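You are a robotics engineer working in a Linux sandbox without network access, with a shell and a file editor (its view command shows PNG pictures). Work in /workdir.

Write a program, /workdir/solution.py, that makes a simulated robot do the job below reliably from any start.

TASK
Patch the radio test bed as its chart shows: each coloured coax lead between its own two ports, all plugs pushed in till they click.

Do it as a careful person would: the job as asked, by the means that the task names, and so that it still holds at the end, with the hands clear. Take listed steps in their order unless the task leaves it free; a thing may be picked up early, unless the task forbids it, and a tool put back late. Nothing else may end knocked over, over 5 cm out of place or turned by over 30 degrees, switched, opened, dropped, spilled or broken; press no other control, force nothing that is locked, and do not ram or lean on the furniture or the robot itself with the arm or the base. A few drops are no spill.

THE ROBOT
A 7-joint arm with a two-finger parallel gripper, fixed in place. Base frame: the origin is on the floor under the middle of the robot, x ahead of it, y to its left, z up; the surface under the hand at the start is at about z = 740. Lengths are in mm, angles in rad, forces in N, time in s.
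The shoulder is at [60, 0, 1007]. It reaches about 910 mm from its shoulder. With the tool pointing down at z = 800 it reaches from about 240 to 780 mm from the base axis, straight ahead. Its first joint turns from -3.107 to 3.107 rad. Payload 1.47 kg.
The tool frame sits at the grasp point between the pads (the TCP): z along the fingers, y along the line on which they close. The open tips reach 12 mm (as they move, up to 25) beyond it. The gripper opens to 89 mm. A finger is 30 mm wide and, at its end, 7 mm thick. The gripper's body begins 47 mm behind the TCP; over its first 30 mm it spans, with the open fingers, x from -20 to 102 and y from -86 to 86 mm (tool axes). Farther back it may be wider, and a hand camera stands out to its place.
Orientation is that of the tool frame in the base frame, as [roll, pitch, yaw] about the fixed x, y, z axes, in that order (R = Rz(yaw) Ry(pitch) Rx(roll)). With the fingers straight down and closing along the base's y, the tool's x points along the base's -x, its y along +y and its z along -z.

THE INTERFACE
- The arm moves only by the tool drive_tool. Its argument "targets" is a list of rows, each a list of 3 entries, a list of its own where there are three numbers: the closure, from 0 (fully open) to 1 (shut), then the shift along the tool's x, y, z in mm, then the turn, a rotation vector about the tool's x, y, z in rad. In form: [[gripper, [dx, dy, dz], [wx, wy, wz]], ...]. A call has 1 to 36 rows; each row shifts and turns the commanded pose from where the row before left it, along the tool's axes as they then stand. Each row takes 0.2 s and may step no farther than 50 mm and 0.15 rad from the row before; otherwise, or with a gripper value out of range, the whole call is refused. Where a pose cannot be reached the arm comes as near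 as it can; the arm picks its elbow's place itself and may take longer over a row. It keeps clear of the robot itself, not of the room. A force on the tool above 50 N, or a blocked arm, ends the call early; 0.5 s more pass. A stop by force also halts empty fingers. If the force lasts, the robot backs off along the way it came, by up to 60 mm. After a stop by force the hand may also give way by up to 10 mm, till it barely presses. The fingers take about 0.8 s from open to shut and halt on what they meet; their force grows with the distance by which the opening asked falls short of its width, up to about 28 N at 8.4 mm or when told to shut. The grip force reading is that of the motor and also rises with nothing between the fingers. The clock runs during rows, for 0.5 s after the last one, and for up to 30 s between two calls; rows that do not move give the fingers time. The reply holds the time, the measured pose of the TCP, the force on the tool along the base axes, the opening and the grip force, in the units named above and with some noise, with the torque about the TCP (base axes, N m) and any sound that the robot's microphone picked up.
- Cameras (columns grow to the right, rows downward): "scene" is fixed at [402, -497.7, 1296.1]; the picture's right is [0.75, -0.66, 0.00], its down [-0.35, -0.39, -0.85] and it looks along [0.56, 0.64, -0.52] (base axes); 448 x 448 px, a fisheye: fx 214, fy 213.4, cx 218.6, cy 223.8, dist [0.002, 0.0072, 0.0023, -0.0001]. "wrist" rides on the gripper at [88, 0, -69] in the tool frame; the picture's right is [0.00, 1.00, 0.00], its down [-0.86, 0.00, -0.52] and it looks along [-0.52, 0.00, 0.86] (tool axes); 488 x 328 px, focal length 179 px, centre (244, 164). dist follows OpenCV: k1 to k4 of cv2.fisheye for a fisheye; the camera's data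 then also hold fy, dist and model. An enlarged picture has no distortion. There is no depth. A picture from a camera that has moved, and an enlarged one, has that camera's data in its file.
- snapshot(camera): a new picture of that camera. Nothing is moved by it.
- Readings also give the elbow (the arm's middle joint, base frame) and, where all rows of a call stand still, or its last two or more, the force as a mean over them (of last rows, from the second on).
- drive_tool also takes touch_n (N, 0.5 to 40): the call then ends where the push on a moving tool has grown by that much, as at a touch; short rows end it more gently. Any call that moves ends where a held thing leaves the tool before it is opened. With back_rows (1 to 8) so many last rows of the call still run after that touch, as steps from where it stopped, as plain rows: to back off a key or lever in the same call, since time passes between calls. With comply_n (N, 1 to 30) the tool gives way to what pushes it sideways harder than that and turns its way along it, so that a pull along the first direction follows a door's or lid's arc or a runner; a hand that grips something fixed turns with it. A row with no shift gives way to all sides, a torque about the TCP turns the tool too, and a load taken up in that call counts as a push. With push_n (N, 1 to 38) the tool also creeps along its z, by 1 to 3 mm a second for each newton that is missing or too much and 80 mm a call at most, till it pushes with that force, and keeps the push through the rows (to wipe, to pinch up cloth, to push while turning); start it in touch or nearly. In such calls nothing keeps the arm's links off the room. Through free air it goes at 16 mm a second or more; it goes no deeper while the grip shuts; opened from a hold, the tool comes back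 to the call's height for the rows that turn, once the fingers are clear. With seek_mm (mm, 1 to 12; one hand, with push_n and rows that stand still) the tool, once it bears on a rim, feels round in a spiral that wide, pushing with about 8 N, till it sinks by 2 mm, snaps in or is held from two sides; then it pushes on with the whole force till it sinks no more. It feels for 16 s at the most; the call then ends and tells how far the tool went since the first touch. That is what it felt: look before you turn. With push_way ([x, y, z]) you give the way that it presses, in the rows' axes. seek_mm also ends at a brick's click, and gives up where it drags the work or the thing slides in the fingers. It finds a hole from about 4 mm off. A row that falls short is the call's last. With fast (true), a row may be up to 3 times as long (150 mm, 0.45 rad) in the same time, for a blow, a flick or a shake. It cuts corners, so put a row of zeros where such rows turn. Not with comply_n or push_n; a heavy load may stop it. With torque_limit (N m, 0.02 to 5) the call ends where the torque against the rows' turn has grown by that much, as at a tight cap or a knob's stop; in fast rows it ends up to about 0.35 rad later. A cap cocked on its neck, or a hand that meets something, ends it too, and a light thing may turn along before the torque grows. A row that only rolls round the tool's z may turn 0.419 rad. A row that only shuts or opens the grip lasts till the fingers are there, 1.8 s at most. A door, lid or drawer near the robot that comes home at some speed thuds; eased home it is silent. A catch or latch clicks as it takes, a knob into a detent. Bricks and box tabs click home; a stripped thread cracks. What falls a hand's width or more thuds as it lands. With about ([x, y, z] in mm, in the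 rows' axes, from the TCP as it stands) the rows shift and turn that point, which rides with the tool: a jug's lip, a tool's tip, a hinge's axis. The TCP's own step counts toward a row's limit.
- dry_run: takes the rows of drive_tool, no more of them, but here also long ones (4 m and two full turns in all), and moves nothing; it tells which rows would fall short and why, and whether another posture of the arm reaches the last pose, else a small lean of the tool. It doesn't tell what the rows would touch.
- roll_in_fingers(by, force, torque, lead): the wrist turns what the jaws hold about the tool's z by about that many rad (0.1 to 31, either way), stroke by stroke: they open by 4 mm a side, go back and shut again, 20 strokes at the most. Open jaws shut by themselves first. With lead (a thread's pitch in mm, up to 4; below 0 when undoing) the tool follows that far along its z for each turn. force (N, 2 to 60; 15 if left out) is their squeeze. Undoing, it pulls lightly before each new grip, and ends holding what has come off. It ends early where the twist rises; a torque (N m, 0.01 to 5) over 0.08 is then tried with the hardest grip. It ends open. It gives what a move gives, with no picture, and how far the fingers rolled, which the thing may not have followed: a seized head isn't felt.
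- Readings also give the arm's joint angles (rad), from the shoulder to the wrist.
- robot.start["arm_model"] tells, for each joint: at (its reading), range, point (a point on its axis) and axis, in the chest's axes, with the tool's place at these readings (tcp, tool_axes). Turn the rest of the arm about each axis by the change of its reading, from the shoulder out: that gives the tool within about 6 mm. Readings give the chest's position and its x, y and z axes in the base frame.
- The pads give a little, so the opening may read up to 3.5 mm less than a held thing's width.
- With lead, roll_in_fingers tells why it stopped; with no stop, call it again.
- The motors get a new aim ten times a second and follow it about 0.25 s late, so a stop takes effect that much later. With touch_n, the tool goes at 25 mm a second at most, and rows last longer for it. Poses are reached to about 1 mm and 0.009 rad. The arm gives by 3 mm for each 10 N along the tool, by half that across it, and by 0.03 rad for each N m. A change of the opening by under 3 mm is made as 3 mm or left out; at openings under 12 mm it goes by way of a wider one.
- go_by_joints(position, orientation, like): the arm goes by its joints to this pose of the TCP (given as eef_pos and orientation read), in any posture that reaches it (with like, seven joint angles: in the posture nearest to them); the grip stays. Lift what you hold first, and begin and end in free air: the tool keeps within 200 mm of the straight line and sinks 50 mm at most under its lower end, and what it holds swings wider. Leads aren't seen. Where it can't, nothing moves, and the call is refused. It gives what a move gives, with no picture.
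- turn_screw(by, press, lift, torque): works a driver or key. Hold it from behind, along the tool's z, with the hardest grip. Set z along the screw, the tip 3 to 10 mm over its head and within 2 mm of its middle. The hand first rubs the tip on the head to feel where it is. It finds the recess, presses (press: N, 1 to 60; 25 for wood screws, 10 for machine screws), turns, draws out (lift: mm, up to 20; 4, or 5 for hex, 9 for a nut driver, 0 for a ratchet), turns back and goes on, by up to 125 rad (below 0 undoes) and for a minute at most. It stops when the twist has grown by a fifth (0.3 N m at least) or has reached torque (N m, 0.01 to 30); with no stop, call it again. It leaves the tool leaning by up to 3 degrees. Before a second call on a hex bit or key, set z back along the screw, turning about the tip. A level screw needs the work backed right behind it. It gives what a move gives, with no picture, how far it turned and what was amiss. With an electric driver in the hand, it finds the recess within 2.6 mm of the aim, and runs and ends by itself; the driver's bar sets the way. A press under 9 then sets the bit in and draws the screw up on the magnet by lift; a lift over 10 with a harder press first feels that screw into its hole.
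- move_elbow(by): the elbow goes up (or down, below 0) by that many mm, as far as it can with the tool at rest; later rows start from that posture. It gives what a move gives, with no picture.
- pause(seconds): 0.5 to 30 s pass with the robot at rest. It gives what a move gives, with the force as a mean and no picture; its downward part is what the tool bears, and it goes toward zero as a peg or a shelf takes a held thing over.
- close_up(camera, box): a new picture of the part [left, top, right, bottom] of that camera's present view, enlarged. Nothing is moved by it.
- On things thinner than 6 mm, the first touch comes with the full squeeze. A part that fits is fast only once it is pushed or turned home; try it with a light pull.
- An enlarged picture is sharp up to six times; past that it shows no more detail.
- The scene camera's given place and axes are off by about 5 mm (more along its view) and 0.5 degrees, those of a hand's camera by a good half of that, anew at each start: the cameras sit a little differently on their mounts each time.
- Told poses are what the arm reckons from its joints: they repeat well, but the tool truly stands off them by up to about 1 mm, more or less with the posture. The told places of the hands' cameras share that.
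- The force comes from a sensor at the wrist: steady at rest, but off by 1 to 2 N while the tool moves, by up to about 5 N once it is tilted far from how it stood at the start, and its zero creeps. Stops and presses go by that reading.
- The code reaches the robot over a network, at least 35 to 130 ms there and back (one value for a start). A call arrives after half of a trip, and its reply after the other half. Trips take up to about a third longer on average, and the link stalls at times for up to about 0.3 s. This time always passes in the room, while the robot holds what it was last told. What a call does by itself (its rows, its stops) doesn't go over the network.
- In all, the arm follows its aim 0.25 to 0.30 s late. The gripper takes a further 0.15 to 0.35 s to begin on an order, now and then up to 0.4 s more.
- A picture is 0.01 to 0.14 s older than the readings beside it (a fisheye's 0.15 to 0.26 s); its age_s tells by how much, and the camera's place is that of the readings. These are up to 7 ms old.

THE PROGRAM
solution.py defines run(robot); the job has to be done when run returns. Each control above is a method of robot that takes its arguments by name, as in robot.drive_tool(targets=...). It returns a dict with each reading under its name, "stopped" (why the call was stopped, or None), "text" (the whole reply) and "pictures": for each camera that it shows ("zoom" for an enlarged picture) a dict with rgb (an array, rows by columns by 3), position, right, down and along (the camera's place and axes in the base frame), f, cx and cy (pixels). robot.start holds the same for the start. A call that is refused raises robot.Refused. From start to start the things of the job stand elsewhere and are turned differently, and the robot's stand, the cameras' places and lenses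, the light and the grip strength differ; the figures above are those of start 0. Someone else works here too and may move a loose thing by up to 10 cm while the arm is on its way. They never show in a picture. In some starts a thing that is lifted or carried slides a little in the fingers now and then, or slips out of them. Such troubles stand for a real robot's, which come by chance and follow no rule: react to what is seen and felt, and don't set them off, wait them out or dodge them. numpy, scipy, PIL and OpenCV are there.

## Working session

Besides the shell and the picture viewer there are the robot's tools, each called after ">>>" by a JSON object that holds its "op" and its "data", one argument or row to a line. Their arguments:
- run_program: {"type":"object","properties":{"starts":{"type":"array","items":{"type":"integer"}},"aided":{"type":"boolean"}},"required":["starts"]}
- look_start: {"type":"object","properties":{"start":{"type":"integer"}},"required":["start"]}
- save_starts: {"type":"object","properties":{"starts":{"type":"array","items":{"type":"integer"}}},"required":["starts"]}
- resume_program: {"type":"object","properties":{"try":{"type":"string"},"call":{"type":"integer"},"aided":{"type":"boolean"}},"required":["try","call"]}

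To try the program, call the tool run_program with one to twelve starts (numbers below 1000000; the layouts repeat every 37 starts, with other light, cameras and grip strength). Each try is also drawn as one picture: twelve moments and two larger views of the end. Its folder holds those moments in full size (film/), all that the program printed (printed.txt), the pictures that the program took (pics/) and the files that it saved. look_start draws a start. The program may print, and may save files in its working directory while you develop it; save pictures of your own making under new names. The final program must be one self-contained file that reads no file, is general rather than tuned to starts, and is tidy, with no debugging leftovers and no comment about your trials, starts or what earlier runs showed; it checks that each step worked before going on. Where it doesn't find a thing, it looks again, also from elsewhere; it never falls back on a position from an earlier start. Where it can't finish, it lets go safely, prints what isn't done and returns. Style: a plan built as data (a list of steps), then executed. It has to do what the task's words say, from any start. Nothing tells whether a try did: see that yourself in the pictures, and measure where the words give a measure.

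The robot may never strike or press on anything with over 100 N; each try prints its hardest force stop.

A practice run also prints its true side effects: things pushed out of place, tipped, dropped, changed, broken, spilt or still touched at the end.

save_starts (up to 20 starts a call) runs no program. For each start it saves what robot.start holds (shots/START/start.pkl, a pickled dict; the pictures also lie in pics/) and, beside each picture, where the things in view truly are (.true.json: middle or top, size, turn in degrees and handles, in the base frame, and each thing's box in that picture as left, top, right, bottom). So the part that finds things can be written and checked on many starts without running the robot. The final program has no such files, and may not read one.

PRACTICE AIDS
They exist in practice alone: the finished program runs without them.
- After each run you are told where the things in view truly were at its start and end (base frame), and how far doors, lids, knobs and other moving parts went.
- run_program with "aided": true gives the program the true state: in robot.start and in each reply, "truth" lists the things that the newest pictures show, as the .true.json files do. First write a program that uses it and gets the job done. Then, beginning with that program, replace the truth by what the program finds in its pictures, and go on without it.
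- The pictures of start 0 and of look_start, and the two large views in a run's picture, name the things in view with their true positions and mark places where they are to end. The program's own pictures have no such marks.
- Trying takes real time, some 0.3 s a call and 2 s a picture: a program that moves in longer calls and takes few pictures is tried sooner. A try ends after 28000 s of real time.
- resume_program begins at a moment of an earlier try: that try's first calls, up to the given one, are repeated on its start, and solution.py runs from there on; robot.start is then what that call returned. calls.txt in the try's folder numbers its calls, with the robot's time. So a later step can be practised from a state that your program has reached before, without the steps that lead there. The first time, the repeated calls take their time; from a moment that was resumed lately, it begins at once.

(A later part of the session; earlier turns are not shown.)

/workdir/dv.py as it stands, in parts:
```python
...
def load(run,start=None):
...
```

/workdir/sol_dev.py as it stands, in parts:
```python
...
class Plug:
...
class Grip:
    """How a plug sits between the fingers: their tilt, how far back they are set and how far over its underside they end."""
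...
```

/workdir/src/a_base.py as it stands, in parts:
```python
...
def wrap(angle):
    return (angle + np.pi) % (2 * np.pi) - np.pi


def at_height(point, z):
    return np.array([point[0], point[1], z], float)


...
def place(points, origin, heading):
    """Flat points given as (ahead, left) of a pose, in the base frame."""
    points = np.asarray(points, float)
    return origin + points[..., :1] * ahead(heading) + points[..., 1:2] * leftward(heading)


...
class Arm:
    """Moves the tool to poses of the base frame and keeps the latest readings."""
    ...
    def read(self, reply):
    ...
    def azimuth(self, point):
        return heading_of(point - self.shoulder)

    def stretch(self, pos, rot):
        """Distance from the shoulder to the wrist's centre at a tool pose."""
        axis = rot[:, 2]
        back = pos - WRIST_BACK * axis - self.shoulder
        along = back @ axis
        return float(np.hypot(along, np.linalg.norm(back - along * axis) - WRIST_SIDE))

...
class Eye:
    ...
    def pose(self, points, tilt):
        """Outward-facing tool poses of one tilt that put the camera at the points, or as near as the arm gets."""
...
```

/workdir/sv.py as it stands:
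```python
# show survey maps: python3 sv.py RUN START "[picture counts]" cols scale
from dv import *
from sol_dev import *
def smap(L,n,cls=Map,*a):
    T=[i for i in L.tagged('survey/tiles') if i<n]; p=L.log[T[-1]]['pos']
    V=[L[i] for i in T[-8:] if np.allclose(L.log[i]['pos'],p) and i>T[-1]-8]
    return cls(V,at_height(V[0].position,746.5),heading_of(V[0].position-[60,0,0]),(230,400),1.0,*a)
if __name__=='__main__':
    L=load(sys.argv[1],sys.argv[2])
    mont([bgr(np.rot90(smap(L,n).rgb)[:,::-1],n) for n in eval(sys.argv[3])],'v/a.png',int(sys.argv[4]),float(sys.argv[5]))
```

```bash
cd /workdir && python3 sm.py 18 20 v | head -90; ls runs/018_start20 runs/018_start20/film | head -40
```

```text
== 018_start20 [331 t1096] real time 1169.039
   [4 t23] bench 741 [-0.7, 1.0, 1.7]
   [7 t29] transmitter [362, 565, 781] 0.8 1.0
   [11 t37] emulator [524, 422, 781] 0.8 1.0
   [14 t41] emulator [644, 308, 781] 0.8 1.0
   [18 t48] receiver [815, 175, 781] 0.9 1.0
   [33 t65] covers {'red': {'yellow'}, 'blue': {'red'}}
   [33 t65] order ['green', 'purple', 'orange', 'yellow', 'red', 'blue']
   [40 t74] receiver B green [856, 24] 0.0 [G(0.4,0.0)] 4 
   [40 t84] pinched 12 1.1
   [42 t94] held 0.4 7.7 0.6
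   [42 t94] SETBACK the green plug has shifted between the fingers
   [49 t116] receiver B green [811, 48] 0.0 [G(0.3,0.0)] 6 
   [49 t116] draw 24 39 [772, 46] [742, 46] [776, 66] G(0.1,0.0)
   [49 t126] pinched 3.9 0.0
   [56 t142] receiver B green [777, 62] 0.4 [G(0.3,0.0)] 6 
   [56 t152] pinched 12 1.2
   [65 t186] OUT 1 green [621, 267] 1.1 [G(0.0,0.0)] 12 
   [65 t186] draw 24 39 [605, 231] [595, 203] [592, 242] G(0.0,0.0)
   [65 t197] pinched 3.6 1.2
   [72 t212] OUT 1 green [590, 242] 1.4 [G(0.0,0.0)] 12 
   [72 t225] pinched 12 0.8
   [81 t259] receiver A purple [777, 10] 0.0 [G(0.1,0.0)] 9 
   [81 t269] pinched 13 1.6
   [90 t306] OUT 3 purple [542, 247] 1.4 [G(0.0,0.0)] 12 
   [90 t317] pinched 12 0.9
   [99 t351] OUT 2 orange [493, 217] 1.4 [G(0.0,0.0)] 12 
   [99 t361] pinched 12 1.0
   [108 t397] receiver C orange [705, -36] -0.6 [G(0.4,13)] 1 
   [108 t410] pinched 12 1.2
   [110 t422] held -2.0 9.3 0.5
   [110 t422] SETBACK the orange plug has shifted between the fingers
   [117 t445] receiver C orange [705, -36] -0.6 [G(0.4,13)] 1 
   [117 t457] pinched 12 1.1
   [119 t470] held -1.2 9.0 0.7
   [119 t519] SETBACK the orange plug did not click into receiver C
   [122 t527] receiver [815, 174, 781] 0.9 0.9
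   [130 t536] receiver C orange [835, 120] 0.3 [G(0.4,13)] 1 
   [130 t548] pinched 3.6 4.3
   [130 t548] SETBACK the fingers did not close on the orange lead
   [137 t562] transmitter B yellow [155, 465] 1.5 [G(0.0,0.0)] 12 
   [137 t575] pinched 12 1.0
   [146 t612] IN 1 yellow [410, 248] -0.2 [G(0.0,0.0)] 12 
   [146 t622] pinched 12 0.8
   [155 t659] receiver C orange [837, 121] 0.3 [G(0.4,13)] 1 
   [155 t670] pinched 3.6 4.7
   [155 t670] SETBACK the fingers did not close on the orange lead
   [174 t690] IN 2 red [417, 180] -0.1 [G(0.0,0.0)] 12 
   [174 t701] pinched 12 1.0
   [205 t758] SETBACK the red plug is no longer where it was seen
   [234 t784] transmitter A red [300, 473] 1.2 [] 0 
   [234 t784] draw 24 75 [281, 402] [411, 399] [348, 441] G(0.0,0.0)
   [234 t795] pinched 3.9 0.0
   [241 t814] transmitter A red [409, 497] 0.8 [G(0.0,0.0)] 12 
   [241 t825] pinched 13 0.9
   [243 t836] held -0.8 -1.6 0.6
   [250 t863] receiver C orange [837, 125] 0.3 [G(0.4,13)] 1 
   [250 t874] pinched 3.6 4.2
   [250 t874] SETBACK the fingers did not close on the orange lead
   [257 t888] transmitter C blue [214, 537] 1.4 [G(0.0,0.0)] 12 
   [257 t898] pinched 12 1.4
   [266 t936] IN 3 blue [451, 301] 0.3 [G(0.0,0.0)] 12 
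   [266 t946] pinched 12 1.4
   [275 t981] receiver C orange [838, 129] 0.4 [G(0.4,13)] 1 
   [275 t993] pinched 3.6 4.9
   [275 t993] SETBACK the fingers did not close on the orange lead
   [285 t1012] covers {}
   [285 t1012] order ['orange']
   [292 t1018] receiver C orange [838, 129] 0.4 [G(0.4,13)] 1 
   [292 t1032] pinched 10 1.7
   [292 t1032] SETBACK the fingers did not close on the orange lead
   [299 t1043] receiver C orange [837, 131] 0.4 [] 0 
   [299 t1043] SETBACK the orange plug cannot be taken where it lies
   [306 t1052] receiver C orange [837, 131] 0.4 [] 0 
   [306 t1052] SETBACK the orange plug cannot be taken where it lies
   [313 t1061] receiver C orange [837, 131] 0.4 [] 0 
   [313 t1061] SETBACK the orange plug cannot be taken where it lies
   [320 t1069] receiver C orange [837, 131] 0.4 [] 0 
   [320 t1069] SETBACK the orange plug cannot be taken where it lies
   [327 t1078] receiver C orange [837, 131] 0.4 [] 0 
   [327 t1078] SETBACK the orange plug cannot be taken where it lies
   [331 t1096] real time 1169
   F 15 22 12 14 14 21X(-7) 13X(-7) 9X(2) 0X(7) 10 13 16 14 13 23
   inspect -2.0 -1.0 -1.5 -1.0 -1.5 0.00 -1.0 -1.0 -0.5 -2.5 -3.0 -2.0 -2.0 -0.5 -1.0 -2.5 -0.5 -1.0 -1.0 -1.5 -2.0 -3.0
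runs/018_start20:
calls.txt
film
film.png
log.pkl
notes.txt
pics
printed.txt
solution.py

runs/018_start20/film:
00_0s.png
01_41s.png
02_81s.png
03_124s.png
04_178s.png
05_250s.png
06_392s.png
07_543s.png
08_705s.png
09_825s.png
10_966s.png
11_1096s.png
```

```bash
cd /workdir && python3 sm.py 18 14 v | head -80; python3 sm.py 18 18 | head -40; cat pp.py
```

```text
== 018_start14 [188 t754] real time 948.823
   [5 t28] bench 740 [1.4, -1.9, 0.4]
   [8 t36] transmitter [158, 650, 780] 1.0 1.0
   [12 t44] emulator [304, 486, 780] 0.7 1.0
   [15 t47] emulator [416, 365, 780] 0.7 1.0
   [19 t53] receiver [560, 227, 780] 0.7 1.0
   [34 t67] covers {'red': {'yellow'}, 'blue': {'yellow'}, 'green': {'orange', 'purple'}}
   [34 t67] order ['yellow', 'purple', 'orange', 'green', 'red', 'blue']
   [41 t80] IN 1 yellow [232, 333] -0.3 [G(0.0,0.0)] 12 
   [41 t91] pinched 12 1.3
   [50 t127] transmitter B yellow [104, 643] 0.9 [G(0.0,0.0)] 12 
   [50 t138] pinched 12 1.7
   [59 t173] receiver A purple [582, 34] -0.1 [G(0.0,0.0)] 12 crowded
   [59 t182] touch 4.1 [-0.1, 0.2, -0.7]
   [59 t184] pinched 12 4.2
   [68 t221] OUT 3 purple [411, 318] 0.5 [G(0.0,0.0)] 12 
   [68 t232] pinched 12 1.1
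   [77 t265] receiver C orange [687, 28] 0.0 [G(0.0,0.0)] 12 
   [77 t276] pinched 12 1.3
   [86 t312] OUT 2 orange [449, 271] 0.7 [G(0.0,0.0)] 12 
   [86 t324] pinched 12 1.1
   [95 t358] receiver B green [600, 117] 0.0 [G(0.1,0.0)] 11 
   [95 t368] pinched 12 0.7
   [104 t401] OUT 1 green [371, 347] 1.0 [G(0.0,13)] 1 crowded
   [104 t408] touch 34 [-0.2, 0.3, 29]
   [104 t408] SETBACK the fingers came down on something
   [111 t418] OUT 1 green [371, 346] 1.0 [G(0.0,13)] 2 crowded
   [111 t425] touch 24 [-0.3, 0.6, 19]
   [111 t425] SETBACK the fingers came down on something
   [118 t436] OUT 1 green [371, 347] 1.0 [G(0.0,13)] 1 
   [118 t443] touch 24 [0.3, 0.0, 23]
   [118 t443] SETBACK the fingers came down on something
   [125 t454] transmitter A red [46, 661] 1.4 [G(0.0,0.0)] 12 
   [125 t464] pinched 12 1.1
   [134 t495] IN 2 red [283, 436] 0.1 [G(0.0,0.0)] 12 
   [134 t505] pinched 12 1.0
   [143 t541] OUT 1 green [371, 347] 1.0 [G(0.0,13)] 2 
   [143 t547] touch 24 [-0.0, 0.1, 23]
   [143 t547] SETBACK the fingers came down on something
   [150 t558] transmitter C blue [10, 635] 1.5 [G(0.0,0.0)] 12 
   [150 t568] pinched 12 1.1
   [159 t604] IN 3 blue [254, 395] 0.5 [G(0.0,0.0)] 12 
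   [159 t616] pinched 12 1.3
   [168 t654] OUT 1 green [371, 347] 1.0 [G(0.0,13)] 2 
   [168 t662] touch 24 [0.3, -0.0, 22]
   [168 t662] SETBACK the fingers came down on something
   [175 t672] OUT 1 green [371, 346] 1.0 [G(0.0,13)] 2 
   [175 t672] draw 11 75 [340, 278] [464, 169] [429, 235] G(0.0,0.0)
   [175 t682] pinched 4.0 0.5
   [182 t702] OUT 1 green [406, 268] 1.3 [G(0.0,0.0)] 12 crowded
   [182 t713] pinched 12 5.0
   [188 t754] real time 948
   F 12 14 12 22 12 12 12 13 23 13 20 22
   inspect -2.5 -2.5 -2.0 -2.0 -4.0 -2.0 -0.5 -0.5 -1.5 -2.0 -2.5 -1.0
== 018_start18 [181 t821] real time 949.875
   [46 t75] transmitter A red [126, 736] 1.4 [] 0 
   [46 t75] draw 24 48 [122, 679] [126, 604] [106, 647] G(0.4,0.0)
   [64 t245] SETBACK the red plug did not click into IN 2
   [80 t293] held 0.7 5.1 0.6
   [150 t639] IN 1 yellow [251, 436] 0.7 [] 12 crowded
   [150 t639] draw 24 48 [214, 405] [147, 371] [185, 400] G(0.0,0.0)
   F 10 24X(-5) 16X(-9) 25X(-4) 16X(-9) 17X(-9) 25X(-4) 13X(-9) 24 12 17 23 11 12 20 11 15 18 16
import sys,glob,re
for d in sorted(glob.glob(f'/workdir/runs/{int(sys.argv[1]):03d}_start{sys.argv[2]}')):
    row=[];k=0
    for l in open(d+'/notes.txt'):
        w=l.split('] ',1)[-1].split()
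        if w and w[0]=='push': row.append('%.1f/%.0f/%.0f'%(float(w[1]),float(w[2]),float(w[4]))+('*' if len(w)>5 else ''))
        elif row and w and w[0]!='push':
            if len(sys.argv)<4 or k in eval(sys.argv[3]): print(d[-7:],k,' '.join(row))
            row=[];k+=1
```

```bash
cd /workdir && grep -n "" runs/018_start20/notes.txt | sed -n '/\[108 /,/\[122 /p' | cut -c1-160 | head -90
```

```text
100:[108 t397] receiver C orange [705.97, -36.93, 747.7] -0.689 [Grip(tilt=0.45, back=13.0, lift=1.5)] 1 
101:[108 t407] touch 0.064 [1.75, -0.4, -1.44]
102:[108 t410] pinched 12.900 1.200
103:[108 t414] lifted [0.1, 0.1, 0.2]
104:[108 t422] carried [-0.1, 0.05, 0.13] 12.900
105:[109 t422] lettering 0.987 [0.0, 0.0]
106:[110 t422] held -2.000 9.351 0.526
107:[110 t422] SETBACK the orange plug has shifted between the fingers
108:[117 t445] receiver C orange [705.75, -36.42, 747.7] -0.699 [Grip(tilt=0.45, back=13.0, lift=1.5)] 1 
109:[117 t454] touch 0.064 [0.4, -0.7, -1.44]
110:[117 t457] pinched 12.900 1.100
111:[117 t461] lifted [0.3, 0.0, 0.2]
112:[117 t470] carried [-0.18, 0.2, 0.16] 12.900
113:[118 t470] lettering 0.990 [0.2, 0.3]
114:[119 t470] held -1.200 9.053 0.746
115:[119 t475] push 2.648 0.156 0.009 -0.210 
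116:[119 t476] push 3.687 2.453 0.332 0.360 
117:[119 t477] push 3.864 7.199 1.739 1.280 
118:[119 t479] push 4.022 11.456 2.873 2.040 
119:[119 t480] push 4.359 14.690 1.877 1.730 
120:[119 t481] push 4.578 18.138 2.006 1.780 
121:[119 t482] push 4.791 20.971 1.208 1.320 
122:[119 t484] depth -6.709 [-0.79, -0.99, 0.02]
123:[119 t488] push 1.907 0.076 -0.032 0.090 
124:[119 t489] push 4.148 0.136 0.099 0.240 
125:[119 t490] push 4.522 4.257 0.648 0.740 
126:[119 t491] push 4.458 8.898 1.796 1.220 
127:[119 t492] push 4.617 13.389 2.607 1.650 
128:[119 t494] depth -6.663 [-1.0, -0.67, -0.11]
129:[119 t498] push 1.825 0.125 -0.117 -0.160 
130:[119 t499] push 4.166 0.067 -0.162 -0.240 
131:[119 t500] push 4.761 4.079 0.357 0.410 
132:[119 t501] push 4.658 8.587 1.093 1.400 
133:[119 t502] push 12.969 1.502 -0.008 0.310 
134:[119 t504] depth 1.969 [-0.05, -0.09, 0.32]
135:[119 t508] push 2.345 -0.023 0.154 -0.230 
136:[119 t509] push 4.605 -0.086 0.052 0.000 
137:[119 t510] push 7.987 -0.098 -0.014 -0.100 
138:[119 t512] push 10.026 -0.088 0.116 -0.130 
139:[119 t513] push 12.646 -0.156 -0.009 -0.060 
140:[119 t514] push 15.524 -0.176 0.031 -0.190 
141:[119 t515] push 17.744 -0.157 0.141 -0.050 
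142:[119 t517] depth 6.744 [-0.15, 0.11, 0.33]
143:[119 t519] SETBACK the orange plug did not click into receiver C
144:[122 t527] receiver [815.96, 174.83, 781.2] 0.933 0.999
```

View /workdir/runs/018_start20/film.png

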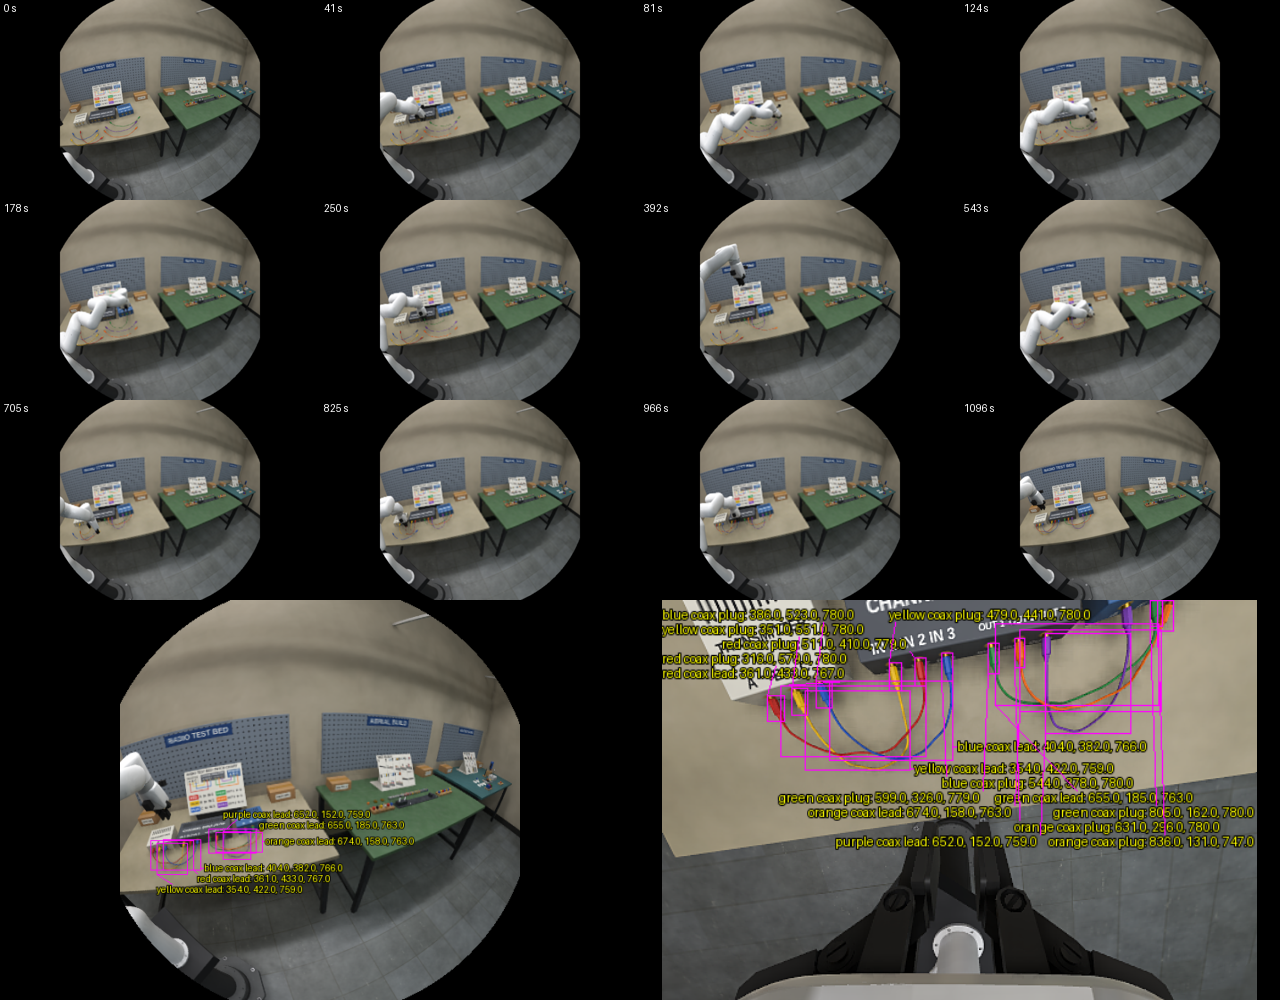

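```bash
cd /workdir && ls shots | tr '\n' ' '; ls shots/20 shots/20/pics; python3 -c "
import json;d=json.load(open('shots/20/pics/000_scene.true.json'));print(str(d)[:2500])"; ls runs | tr '\n' ' '
```

```text
0 1 10 11 12 13 14 15 16 17 18 19 2 20 21 22 23 3 4 5 6 7 8 9 shots/20:
pics
start.pkl

shots/20/pics:
000_scene.json
000_scene.png
000_scene.true.json
000_wrist.json
000_wrist.png
000_wrist.true.json
{'time_s': 0.0, 'things': [{'name': 'red coax lead', 'centre': [294.0, 295.0, 744.0], 'corners': [[347.0, 195.0, 743.0], [392.0, 183.0, 746.0], [289.0, 450.0, 746.0], [282.0, 436.0, 746.0]], 'top_z': 747.0, 'box': [45, 298, 93, 329]}, {'name': 'red coax plug', 'centre': [299.0, 471.0, 746.0], 'size': [13.0, 13.0, 48.0], 'yaw': -27.0, 'tilt': 90, 'foot_top_z': [740.0, 753.0]}, {'name': 'red coax plug', 'centre': [415.0, 181.0, 746.0], 'size': [13.0, 13.0, 48.0], 'yaw': -96.0, 'tilt': 90, 'foot_top_z': [740.0, 753.0], 'box': [88, 303, 99, 314]}, {'name': 'yellow coax lead', 'centre': [240.0, 308.0, 745.0], 'corners': [[157.0, 419.0, 745.0], [373.0, 246.0, 746.0], [384.0, 247.0, 746.0], [155.0, 440.0, 746.0]], 'top_z': 747.0, 'box': [22, 293, 86, 339]}, {'name': 'yellow coax plug', 'centre': [155.0, 463.0, 746.0], 'size': [13.0, 13.0, 48.0], 'yaw': 1.0, 'tilt': 90, 'foot_top_z': [740.0, 753.0], 'box': [23, 311, 29, 318]}, {'name': 'yellow coax plug', 'centre': [407.0, 251.0, 746.0], 'size': [13.0, 13.0, 48.0], 'yaw': -81.0, 'tilt': 90, 'foot_top_z': [740.0, 753.0], 'box': [79, 298, 88, 308]}, {'name': 'blue coax lead', 'centre': [284.0, 374.0, 743.0], 'corners': [[211.0, 497.0, 746.0], [406.0, 302.0, 746.0], [422.0, 302.0, 746.0], [212.0, 512.0, 746.0]], 'top_z': 746.0, 'box': [28, 286, 84, 323]}, {'name': 'blue coax plug', 'centre': [214.0, 535.0, 746.0], 'size': [13.0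, 13.0, 48.0], 'yaw': -4.0, 'tilt': 90, 'foot_top_z': [740.0, 753.0], 'box': [27, 297, 31, 303]}, {'name': 'blue coax plug', 'centre': [445.0, 304.0, 746.0], 'size': [13.0, 13.0, 48.0], 'yaw': -86.0, 'tilt': 90, 'foot_top_z': [740.0, 753.0]}, {'name': 'green coax lead', 'centre': [694.0, 99.0, 743.0], 'corners': [[619.0, 222.0, 746.0], [816.0, 22.0, 746.0], [832.0, 23.0, 746.0], [620.0, 237.0, 746.0]], 'top_z': 746.0, 'box': [115, 264, 175, 285]}, {'name': 'green coax plug', 'centre': [621.0, 260.0, 746.0], 'size': [13.0, 13.0, 48.0], 'yaw': -4.0, 'tilt': 90, 'foot_top_z': [740.0, 753.0]}, {'name': 'orange coax lead', 'centre': [550.0, 48.0, 743.0], 'corners': [[665.0, -39.0, 746.0], [681.0, -40.0, 746.0], [489.0, 193.0, 746.0], [487.0, 177.0, 746.0]], 'top_z': 746.0, 'box': [102, 285, 169, 312]}, {'name': 'orange coax plug', 'centre': [493.0, 216.0, 746.0], 'size': [13.0, 13.0, 48.0], 'yaw': -10.0, 'tilt': 90, 'foot_top_z': [740.0, 753.0]}, {'name': 'purple coax lead', 'centre': [614.0, 84.0, 743.0], 'corners': [[539.0, 207.0, 746.0], [737.0, 9.0, 746.0], [753.0, 9.0, 746.0], [539.0, 223.0, 74
002_start1 004_start0 005_start0 006_start0 007_start0 008_start0 009_start1 009_start2 009_start21 009_start23 009_start6 009_start7 009_start8 010_start1 010_start2 010_start21 010_start6 010_start7 010_start8 011_start7 012_start7 013_start7 014_start1 014_start2 014_start21 014_start6 015_start1 015_start21 015_start3 015_start4 015_start5 015_start8 016_start21 016_start5 016_start8 017_start0 017_start10 017_start11 017_start12 017_start13 017_start14 017_start15 017_start9 018_start13 018_start14 018_start16 018_start17 018_start18 018_start19 018_start20 018_start22 018_start23 
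```

```bash
cd /workdir && cat > t20.py <<'E'
import glob,pickle,re,numpy as np,sol_dev as S
from scipy.spatial.transform import Rotation as R
seen={}
for d in sorted(glob.glob('runs/01[4-8]_start*')):
    s=int(d.split('start')[1]); 
    N=open(d+'/notes.txt').read().split('\n')
    rows=[l for l in N if re.search(r'\] (transmitter|receiver) \[',l)]
    if len(rows)<2: continue
    st=pickle.load(open(f'shots/{s}/start.pkl','rb'))
    class Rb: start=st
    arm=S.Arm(Rb)
    out=[]
    for l,side in ((rows[0],45),(next(r for r in rows if 'receiver' in r),-45)):
        m=np.array(eval(l[l.index('[',2):l.rindex(']')+1])); h=float(l.split()[-2])
        seat=S.Plug('',S.place([-16,side],m,h),h)
        o=[]
        for t in (0,.15,.3,.45):
            pos,rot=S.Grip(t).pose(seat)
            o.append(round(max(arm.stretch(pos,rot),arm.stretch(S.at_height(pos,850),rot))))
        out.append((o,round(S.wrap(h-arm.azimuth(m)),2)))
    seen[s]=out
for s in sorted(seen): print(s,seen[s])
E
python3 t20.py; python3 - <<'E'
import pickle,numpy as np
st=pickle.load(open('/workdir/shots/20/start.pkl','rb'))
for k,v in st['arm_model'].items(): print(k,v)
E
```

```text
0 [([574, 539, 507, 478], -0.46), ([512, 475, 439, 407], 0.29)]
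1 [([628, 589, 551, 518], -0.11), ([608, 572, 538, 508], 0.39)]
2 [([518, 487, 458, 432], -0.59), ([467, 434, 403, 375], 0.49)]
3 [([606, 572, 539, 510], -0.46), ([623, 585, 550, 519], 0.31)]
4 [([587, 548, 512, 479], -0.19), ([595, 557, 522, 491], 0.29)]
5 [([528, 496, 466, 440], -0.56), ([562, 528, 497, 469], 0.49)]
6 [([628, 591, 556, 525], -0.32), ([614, 578, 546, 516], 0.43)]
8 [([451, 417, 385, 357], -0.48), ([531, 504, 479, 457], 0.74)]
9 [([504, 465, 427, 394], -0.13), ([555, 519, 486, 455], 0.39)]
10 [([500, 461, 424, 391], -0.2), ([554, 518, 485, 455], 0.4)]
11 [([493, 456, 421, 389], -0.31), ([495, 465, 437, 412], 0.63)]
12 [([603, 565, 530, 498], -0.27), ([550, 513, 479, 448], 0.35)]
13 [([514, 481, 451, 424], -0.54), ([545, 511, 479, 450], 0.46)]
14 [([589, 554, 521, 491], -0.41), ([476, 439, 403, 372], 0.29)]
15 [([517, 480, 445, 414], -0.32), ([558, 525, 494, 466], 0.51)]
16 [([582, 547, 513, 484], -0.4), ([535, 498, 464, 433], 0.34)]
17 [([607, 567, 530, 496], -0.05), ([665, 627, 592, 561], 0.31)]
18 [([583, 548, 515, 486], -0.44), ([576, 537, 500, 467], 0.15)]
19 [([636, 601, 568, 538], -0.41), ([634, 597, 563, 532], 0.33)]
20 [([561, 522, 485, 452], -0.19), ([719, 691, 664, 640], 0.7)]
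21 [([573, 537, 502, 471], -0.34), ([645, 609, 575, 544], 0.36)]
22 [([522, 487, 455, 426], -0.46), ([538, 502, 467, 436], 0.34)]
23 [([592, 556, 521, 491], -0.35), ([641, 607, 575, 546], 0.47)]
at [1.21335, -0.37734, 0.03211, 2.16508, 0.01117, 1.35176, -1.90049]
range [[-3.05433, 3.05433], [-2.02458, 2.05949], [-3.05433, 3.05433], [-0.05236, 3.15905], [-3.05433, 3.05433], [-1.65806, 3.10669], [-3.05433, 3.05433]]
point [[60.0, 0.0, 0.0], [60.0, 0.0, 0.0], [22.2, -101.1, 272.4], [37.7, -54.8, 291.7], [150.7, 277.7, 293.6], [150.7, 277.7, 293.6], [175.4, 349.7, 196.8]]
axis [[0.0, 0.0, 1.0], [-0.9368, 0.3499, 0.0], [-0.1289, -0.3451, 0.9297], [-0.9468, 0.3217, -0.0118], [0.3166, 0.9238, -0.2154], [-0.946, 0.324, -0.0009], [0.0014, 0.0015, -1.0]]
slides [False, False, False, False, False, False, False]
tcp [175.7, 349.9, 47.0]
tool_axes [[-1.0, 0.0004, -0.0014], [0.0004, 1.0, 0.0015], [0.0014, 0.0015, -1.0]]
```

```bash
cd /workdir && cat mv.py && python3 mv.py 18 "[(14,34),(14,111),(14,175)]" 3 1.0
```

```text
# python3 mv.py RUN "[(start,n),..]" cols scale : survey maps, cropped
from sv import *
ims=[]
for s,n in eval(sys.argv[2]):
    L=load(sys.argv[1],s); im=np.rot90(smap(L,n).rgb)[:,::-1][20:400,100:700]; ims.append(bgr(im,'%d:%d'%(s,n)))
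mont(ims,'v/a.png',int(sys.argv[3]),float(sys.argv[4]))
```

View /workdir/v/a.png

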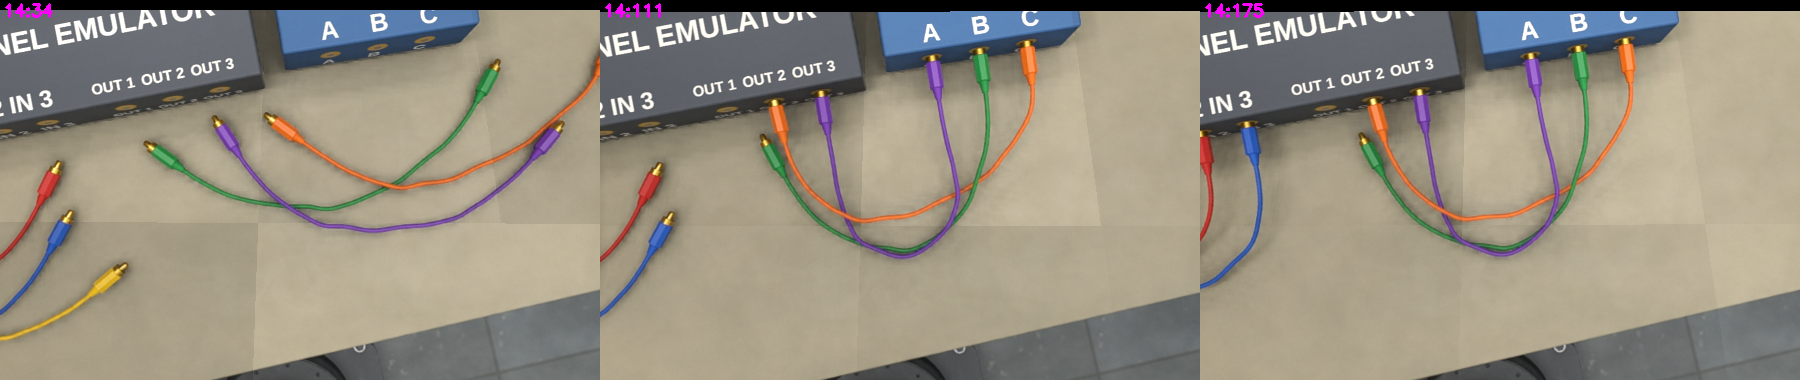

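```bash
cd /workdir && python3 pp.py 18 18 "[1,2,3,4,5,6,7,8]"; grep -n "held\|lettering" runs/018_start18/notes.txt | head -8; python3 sm.py 18 19; grep -h "back=[17]" runs/01[78]*/notes.txt | grep -v draw | cut -c1-120
```

```text
start18 1 2.4/3/1 3.5/6/3 4.1/10/3 4.5/13/3 5.5/17/5 6.3/21/5 6.5/23/4 6.7/24/3
start18 2 2.4/0/0 2.5/6/2 2.6/10/3 2.7/16/5
start18 3 1.9/1/-1 2.9/4/-1 4.1/9/1 4.7/15/3 5.6/17/3 6.3/22/5 6.9/24/3 7.0/25/3 7.0/25/3
start18 4 1.7/0/0 2.4/5/1 2.5/10/3 2.6/16/5
start18 5 2.1/0/-0 2.3/6/2 2.4/11/4 2.5/17/4
start18 6 2.7/2/2 3.2/5/2 4.2/10/4 4.6/14/5 5.5/16/5 6.1/20/4 7.0/24/4 7.2/24/3 7.3/25/3
start18 7 2.2/1/1 2.4/7/2 2.5/13/4
start18 8 2.1/1/0 4.0/4/3 4.7/7/3 5.4/12/4 5.9/16/5 6.9/18/5 7.4/21/3 8.1/24/4 8.3/24/2 12.0/20/-0*
17:[54 t120] lettering 0.974 [0.5, -0.4]
18:[55 t120] held 0.470 1.180 0.918
31:[63 t160] lettering 0.992 [0.4, 0.0]
32:[64 t160] held 0.800 -0.676 0.937
89:[79 t293] lettering 0.982 [0.4, -0.1]
90:[80 t293] held 0.740 5.180 0.634
107:[88 t345] lettering 0.974 [0.2, 0.1]
108:[89 t345] held 0.270 0.699 0.959
== 018_start19 [145 t649] real time 726.882
   F 15 10 13 18 12 19 15 25X(-3) 17X(-7) 21 12 15 15 13
[104 t401] OUT 1 green [371.43, 347.26, 746.7] 1.064 [Grip(tilt=0.0, back=13.0, lift=1.5)] 1 crowded
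[111 t418] OUT 1 green [371.13, 346.88, 746.7] 1.070 [Grip(tilt=0.0, back=13.0, lift=1.5)] 2 crowded
[118 t436] OUT 1 green [371.24, 347.3, 746.7] 1.062 [Grip(tilt=0.0, back=13.0, lift=1.5)] 1 
[143 t541] OUT 1 green [371.03, 347.08, 746.7] 1.062 [Grip(tilt=0.0, back=13.0, lift=1.5)] 2 
[168 t654] OUT 1 green [371.14, 347.25, 746.7] 1.050 [Grip(tilt=0.0, back=13.0, lift=1.5)] 2 
[175 t672] OUT 1 green [371.17, 346.88, 746.7] 1.050 [Grip(tilt=0.0, back=13.0, lift=1.5)] 2 
[108 t397] receiver C orange [705.97, -36.93, 747.7] -0.689 [Grip(tilt=0.45, back=13.0, lift=1.5)] 1 
[117 t445] receiver C orange [705.75, -36.42, 747.7] -0.699 [Grip(tilt=0.45, back=13.0, lift=1.5)] 1 
[130 t536] receiver C orange [835.74, 120.36, 747.7] 0.366 [Grip(tilt=0.45, back=13.0, lift=1.5)] 1 
[155 t659] receiver C orange [837.0, 121.45, 747.7] 0.366 [Grip(tilt=0.45, back=13.0, lift=1.5)] 1 
[250 t863] receiver C orange [837.52, 125.67, 747.7] 0.390 [Grip(tilt=0.45, back=13.0, lift=1.5)] 1 
[275 t981] receiver C orange [838.16, 129.13, 747.7] 0.410 [Grip(tilt=0.45, back=13.0, lift=1.5)] 1 
[292 t1018] receiver C orange [838.63, 129.9, 747.7] 0.416 [Grip(tilt=0.45, back=13.0, lift=1.5)] 1 
```

```bash
cd /workdir && for r in 16 17 18; do python3 sm.py $r | grep -E "^==|   F"; done; cat t9.py
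```

```text
== 016_start21 [285 t778] real time 894.617
   F 23 13 14 18 13 16 18 12 15 15 12 20
== 016_start5 [277 t898] real time 1073.400
   F 14 17 15 22 14 15 14 12 17X(-5) 14X(-8) 22 13 12 16
== 016_start8 [171 t703] real time 804.745
   F 12 15 13 11 13 20 16 15 14 15 11 14
== 017_start0 [180 t692] real time 784.305
   F 14 20 13 15 10 18 13 13 14 17 22 11
== 017_start10 [146 t680] real time 782.701
   F 10 19 13 16 11 14 13 19 13 20 15 15
== 017_start11 [164 t699] real time 793.493
   F 23 15 12 19 12 12 11 13 12 19 22 12
== 017_start12 [196 t696] real time 796.770
   F 15 17 22 13 13 15 12 16 15 23 18 11
== 017_start13 [244 t796] real time 890.563
   F 13X(-7) 16 13 12 14 11 11 13 18 13 14 12
== 017_start14 [231 t699] real time 802.180
   F 12 15 13 20 13 13 13 14 22 14 20
== 017_start15 [146 t648] real time 759.108
   F 12 12 23 12 11 19 12 22 11 16 13 10
== 017_start9 [145 t650] real time 732.753
   F 13 20 12 23 18 11 13 15 12 15 12 17
== 018_start13 [152 t664] real time 777.968
   F 17 11 12 16 12 11 14 19 13 14 11 21
== 018_start14 [188 t754] real time 948.823
   F 12 14 12 22 12 12 12 13 23 13 20 22
== 018_start16 [177 t727] real time 791.581
   F 14 18 14 22 20 13 14 11 20 13 12 17
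== 018_start17 [145 t622] real time 675.232
   F 13 14 18 12 10 17 14 18 16 15 18 13
== 018_start18 [181 t821] real time 949.875
   F 10 24X(-5) 16X(-9) 25X(-4) 16X(-9) 17X(-9) 25X(-4) 13X(-9) 24 12 17 23 11 12 20 11 15 18 16
== 018_start19 [145 t649] real time 726.882
   F 15 10 13 18 12 19 15 25X(-3) 17X(-7) 21 12 15 15 13
== 018_start20 [331 t1096] real time 1169.039
   F 15 22 12 14 14 21X(-7) 13X(-7) 9X(2) 0X(7) 10 13 16 14 13 23
== 018_start22 [176 t669] real time 725.981
   F 15 13 11 18 12 16 12 13 17 23 13 24
== 018_start23 [177 t737] real time 766.542
   F 12 13 14 18 12 19 12 17 15 11 14 20
from dv import *
import re
A=[]
for run,s in eval(sys.argv[1]):
    L=load(run,s); N=open(L.dir+'/notes.txt').read(); R=[]
    for i in L.tagged('insert/check_hold') or L.tagged('insert/held_'):
        tr=[t for t in L.trace if t[-1]==i+1]; rot=L.log[i]['rot']
        k=[j for j,t in enumerate(tr) if t[1].startswith('push')]; r=[j for j,t in enumerate(tr) if t[1]=='relax']
        if not k or not any('snap' in t[6] for t in tr): continue
        a,b=tr[k[0]-1],tr[r[-1]]
        d=np.array(b[2])-a[2]+(np.array(b[4])-a[4])/3.3
        m=re.search(r'\[%d t\d+\] held (\S+) (\S+) '%(i+1),N)
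        R.append([d[2],d@rot[:,1]]+([float(m[1]),float(m[2])] if run>15 else [0,0]))
    R=np.array(R); A.append(R); print(run,s,'dz %.1f+-%.1f  dy %.1f+-%.1f slide %.1f pitch %.1f'%(R[:,0].mean(),R[:,0].std(),R[:,1].mean(),R[:,1].std(),*R[:,2:].mean(0)),np.round(R[:,0],1) if len(sys.argv)>2 else '')
A=np.concatenate(A); print('all',A.mean(0).round(2),A.std(0).round(2)); print('fit dz~slide,pitch,1',np.linalg.lstsq(np.c_[A[:,2:],np.ones(len(A))],A[:,0],rcond=None)[0].round(2))
```

```bash
cd /workdir && python3 pp.py 18 22; python3 pp.py 18 19;  grep -h "\] [a-zA-Z]* [A-C1-3] [a-z]* \[" runs/018_start22/notes.txt runs/018_start19/notes.txt| cut -c1-50
```

```text
start22 0 3.5/0/1 4.6/3/1 5.5/5/1 6.2/9/3 7.2/12/3 8.0/15/4 11.0/14/2*
start22 1 2.2/2/1 3.5/5/2 4.8/8/2 6.0/11/3 7.0/13/3 9.8/12/1*
start22 2 2.0/0/0 4.6/1/2 5.7/5/3 6.2/6/3 7.9/10/4 9.8/11/2 11.8/11/1*
start22 3 3.0/2/1 4.2/5/2 4.7/8/2 6.0/12/4 6.7/15/4 7.4/18/4 11.0/15/1*
start22 4 2.5/1/1 4.2/3/1 5.1/7/3 6.1/9/2 7.1/12/2 9.5/11/2*
start22 5 2.3/0/-0 4.5/3/1 5.3/7/3 6.1/9/3 6.9/13/3 7.8/16/4 10.0/15/2 11.6/16/1*
start22 6 2.4/1/-0 4.1/4/1 4.7/8/3 5.5/10/3 6.5/12/3 9.1/12/2*
start22 7 2.5/0/-1 4.2/3/1 4.9/6/2 6.3/10/3 7.3/12/3 8.5/13/3 11.3/13/2*
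start22 8 2.1/0/0 3.9/1/1 5.4/4/2 6.4/9/4 7.4/12/4 8.2/15/4 10.5/14/2 12.2/17/2*
start22 9 2.4/2/2 3.3/5/3 3.9/8/3 4.6/12/5 4.9/14/3 6.3/18/3 7.0/21/5 7.3/23/4 10.9/17/-1*
start22 10 2.2/1/0 3.4/4/0 4.0/7/0 5.3/10/2 6.2/13/3 8.7/13/2*
start22 11 2.8/0/0 3.4/3/2 4.7/6/3 5.3/10/3 5.6/13/3 6.7/15/4 7.2/17/3 7.9/22/4 8.3/24/3 8.4/24/1 11.9/18/-1*
start19 0 2.7/1/0 4.3/4/2 5.1/9/4 5.9/11/3 6.9/15/4 9.3/15/2 11.3/15/1*
start19 1 3.6/0/1 4.6/3/2 6.0/6/2 7.1/9/3 9.0/10/3 11.6/10/2*
start19 2 2.0/0/0 5.0/1/1 6.3/5/2 6.8/7/1 8.0/10/3 9.7/13/3 11.6/13/2*
start19 3 2.5/0/-0 4.2/1/-0 5.2/7/0 6.1/11/2 7.1/15/3 7.8/18/4 11.3/16/1*
start19 4 2.8/0/0 4.6/3/1 5.7/7/3 6.6/10/3 9.1/12/4 10.9/12/2*
start19 5 2.2/0/-0 4.0/4/1 4.8/8/2 5.3/12/3 6.5/15/4 7.2/19/4 10.4/17/2*
start19 6 2.8/1/-1 4.2/3/-0 5.3/8/2 5.9/10/2 6.9/13/2 9.2/14/2 11.1/15/1*
start19 7 2.2/-0/0 4.0/3/1 5.1/8/4 5.6/12/4 6.7/15/4 7.3/19/4 8.2/23/5 8.3/24/4 8.5/25/4
start19 8 2.6/0/0 4.0/5/2 4.1/9/2 4.2/17/5
start19 9 2.5/-0/-0 3.9/2/-2 5.1/7/-1 5.7/13/2 6.8/16/2 7.8/21/4 10.7/20/2*
start19 10 2.4/0/-0 4.6/2/1 5.8/6/3 6.5/8/2 7.4/11/3 10.1/12/2 11.8/12/1*
start19 11 2.6/2/1 4.2/5/2 4.8/8/2 6.0/12/3 7.7/15/3 10.0/14/2*
start19 12 2.2/0/-0 4.3/1/1 5.5/5/2 6.6/10/3 7.6/13/4 8.4/15/4 11.1/15/2*
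start19 13 3.1/0/0 5.1/1/1 6.3/5/2 7.2/8/2 8.9/11/3 10.8/12/2 12.7/13/2*
[65 t98] receiver C orange [785.07, 4.6, 746.7] 0.
[74 t146] OUT 2 orange [488.11, 187.4, 746.7] 0.85
[83 t192] receiver B green [618.09, 73.63, 746.7] 
[92 t238] OUT 1 green [388.93, 317.72, 746.7] 1.56
[107 t285] transmitter A red [115.56, 675.28, 746.
[116 t328] IN 2 red [313.79, 408.08, 746.7] 0.504 
[125 t371] transmitter C blue [81.47, 565.25, 746.
[134 t417] IN 3 blue [322.58, 327.35, 746.7] 0.538
[143 t462] receiver A purple [600.75, -9.71, 746.7
[152 t510] OUT 3 purple [363.91, 228.75, 746.7] 1.
[161 t563] transmitter B yellow [36.06, 475.99, 74
[170 t609] IN 1 yellow [302.35, 270.03, 746.7] -0.
[40 t68] OUT 3 purple [449.52, 442.55, 746.8] 1.50
[49 t113] receiver A purple [709.48, 236.13, 746.8
[58 t159] transmitter A red [139.02, 728.95, 746.8
[67 t202] IN 2 red [372.64, 489.64, 746.8] 0.280 [
[76 t246] receiver B green [740.02, 155.17, 746.8]
[85 t289] OUT 1 green [508.34, 399.05, 746.8] 1.08
[94 t331] transmitter C blue [114.95, 586.33, 746.
[103 t376] IN 3 blue [392.82, 398.54, 746.8] 0.164
[112 t446] transmitter B yellow [25.14, 600.33, 74
[121 t498] IN 1 yellow [285.93, 387.1, 746.8] -0.0
[130 t545] OUT 2 orange [347.56, 318.97, 746.8] 1.
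[139 t594] receiver C orange [552.55, 63.96, 746.8
```

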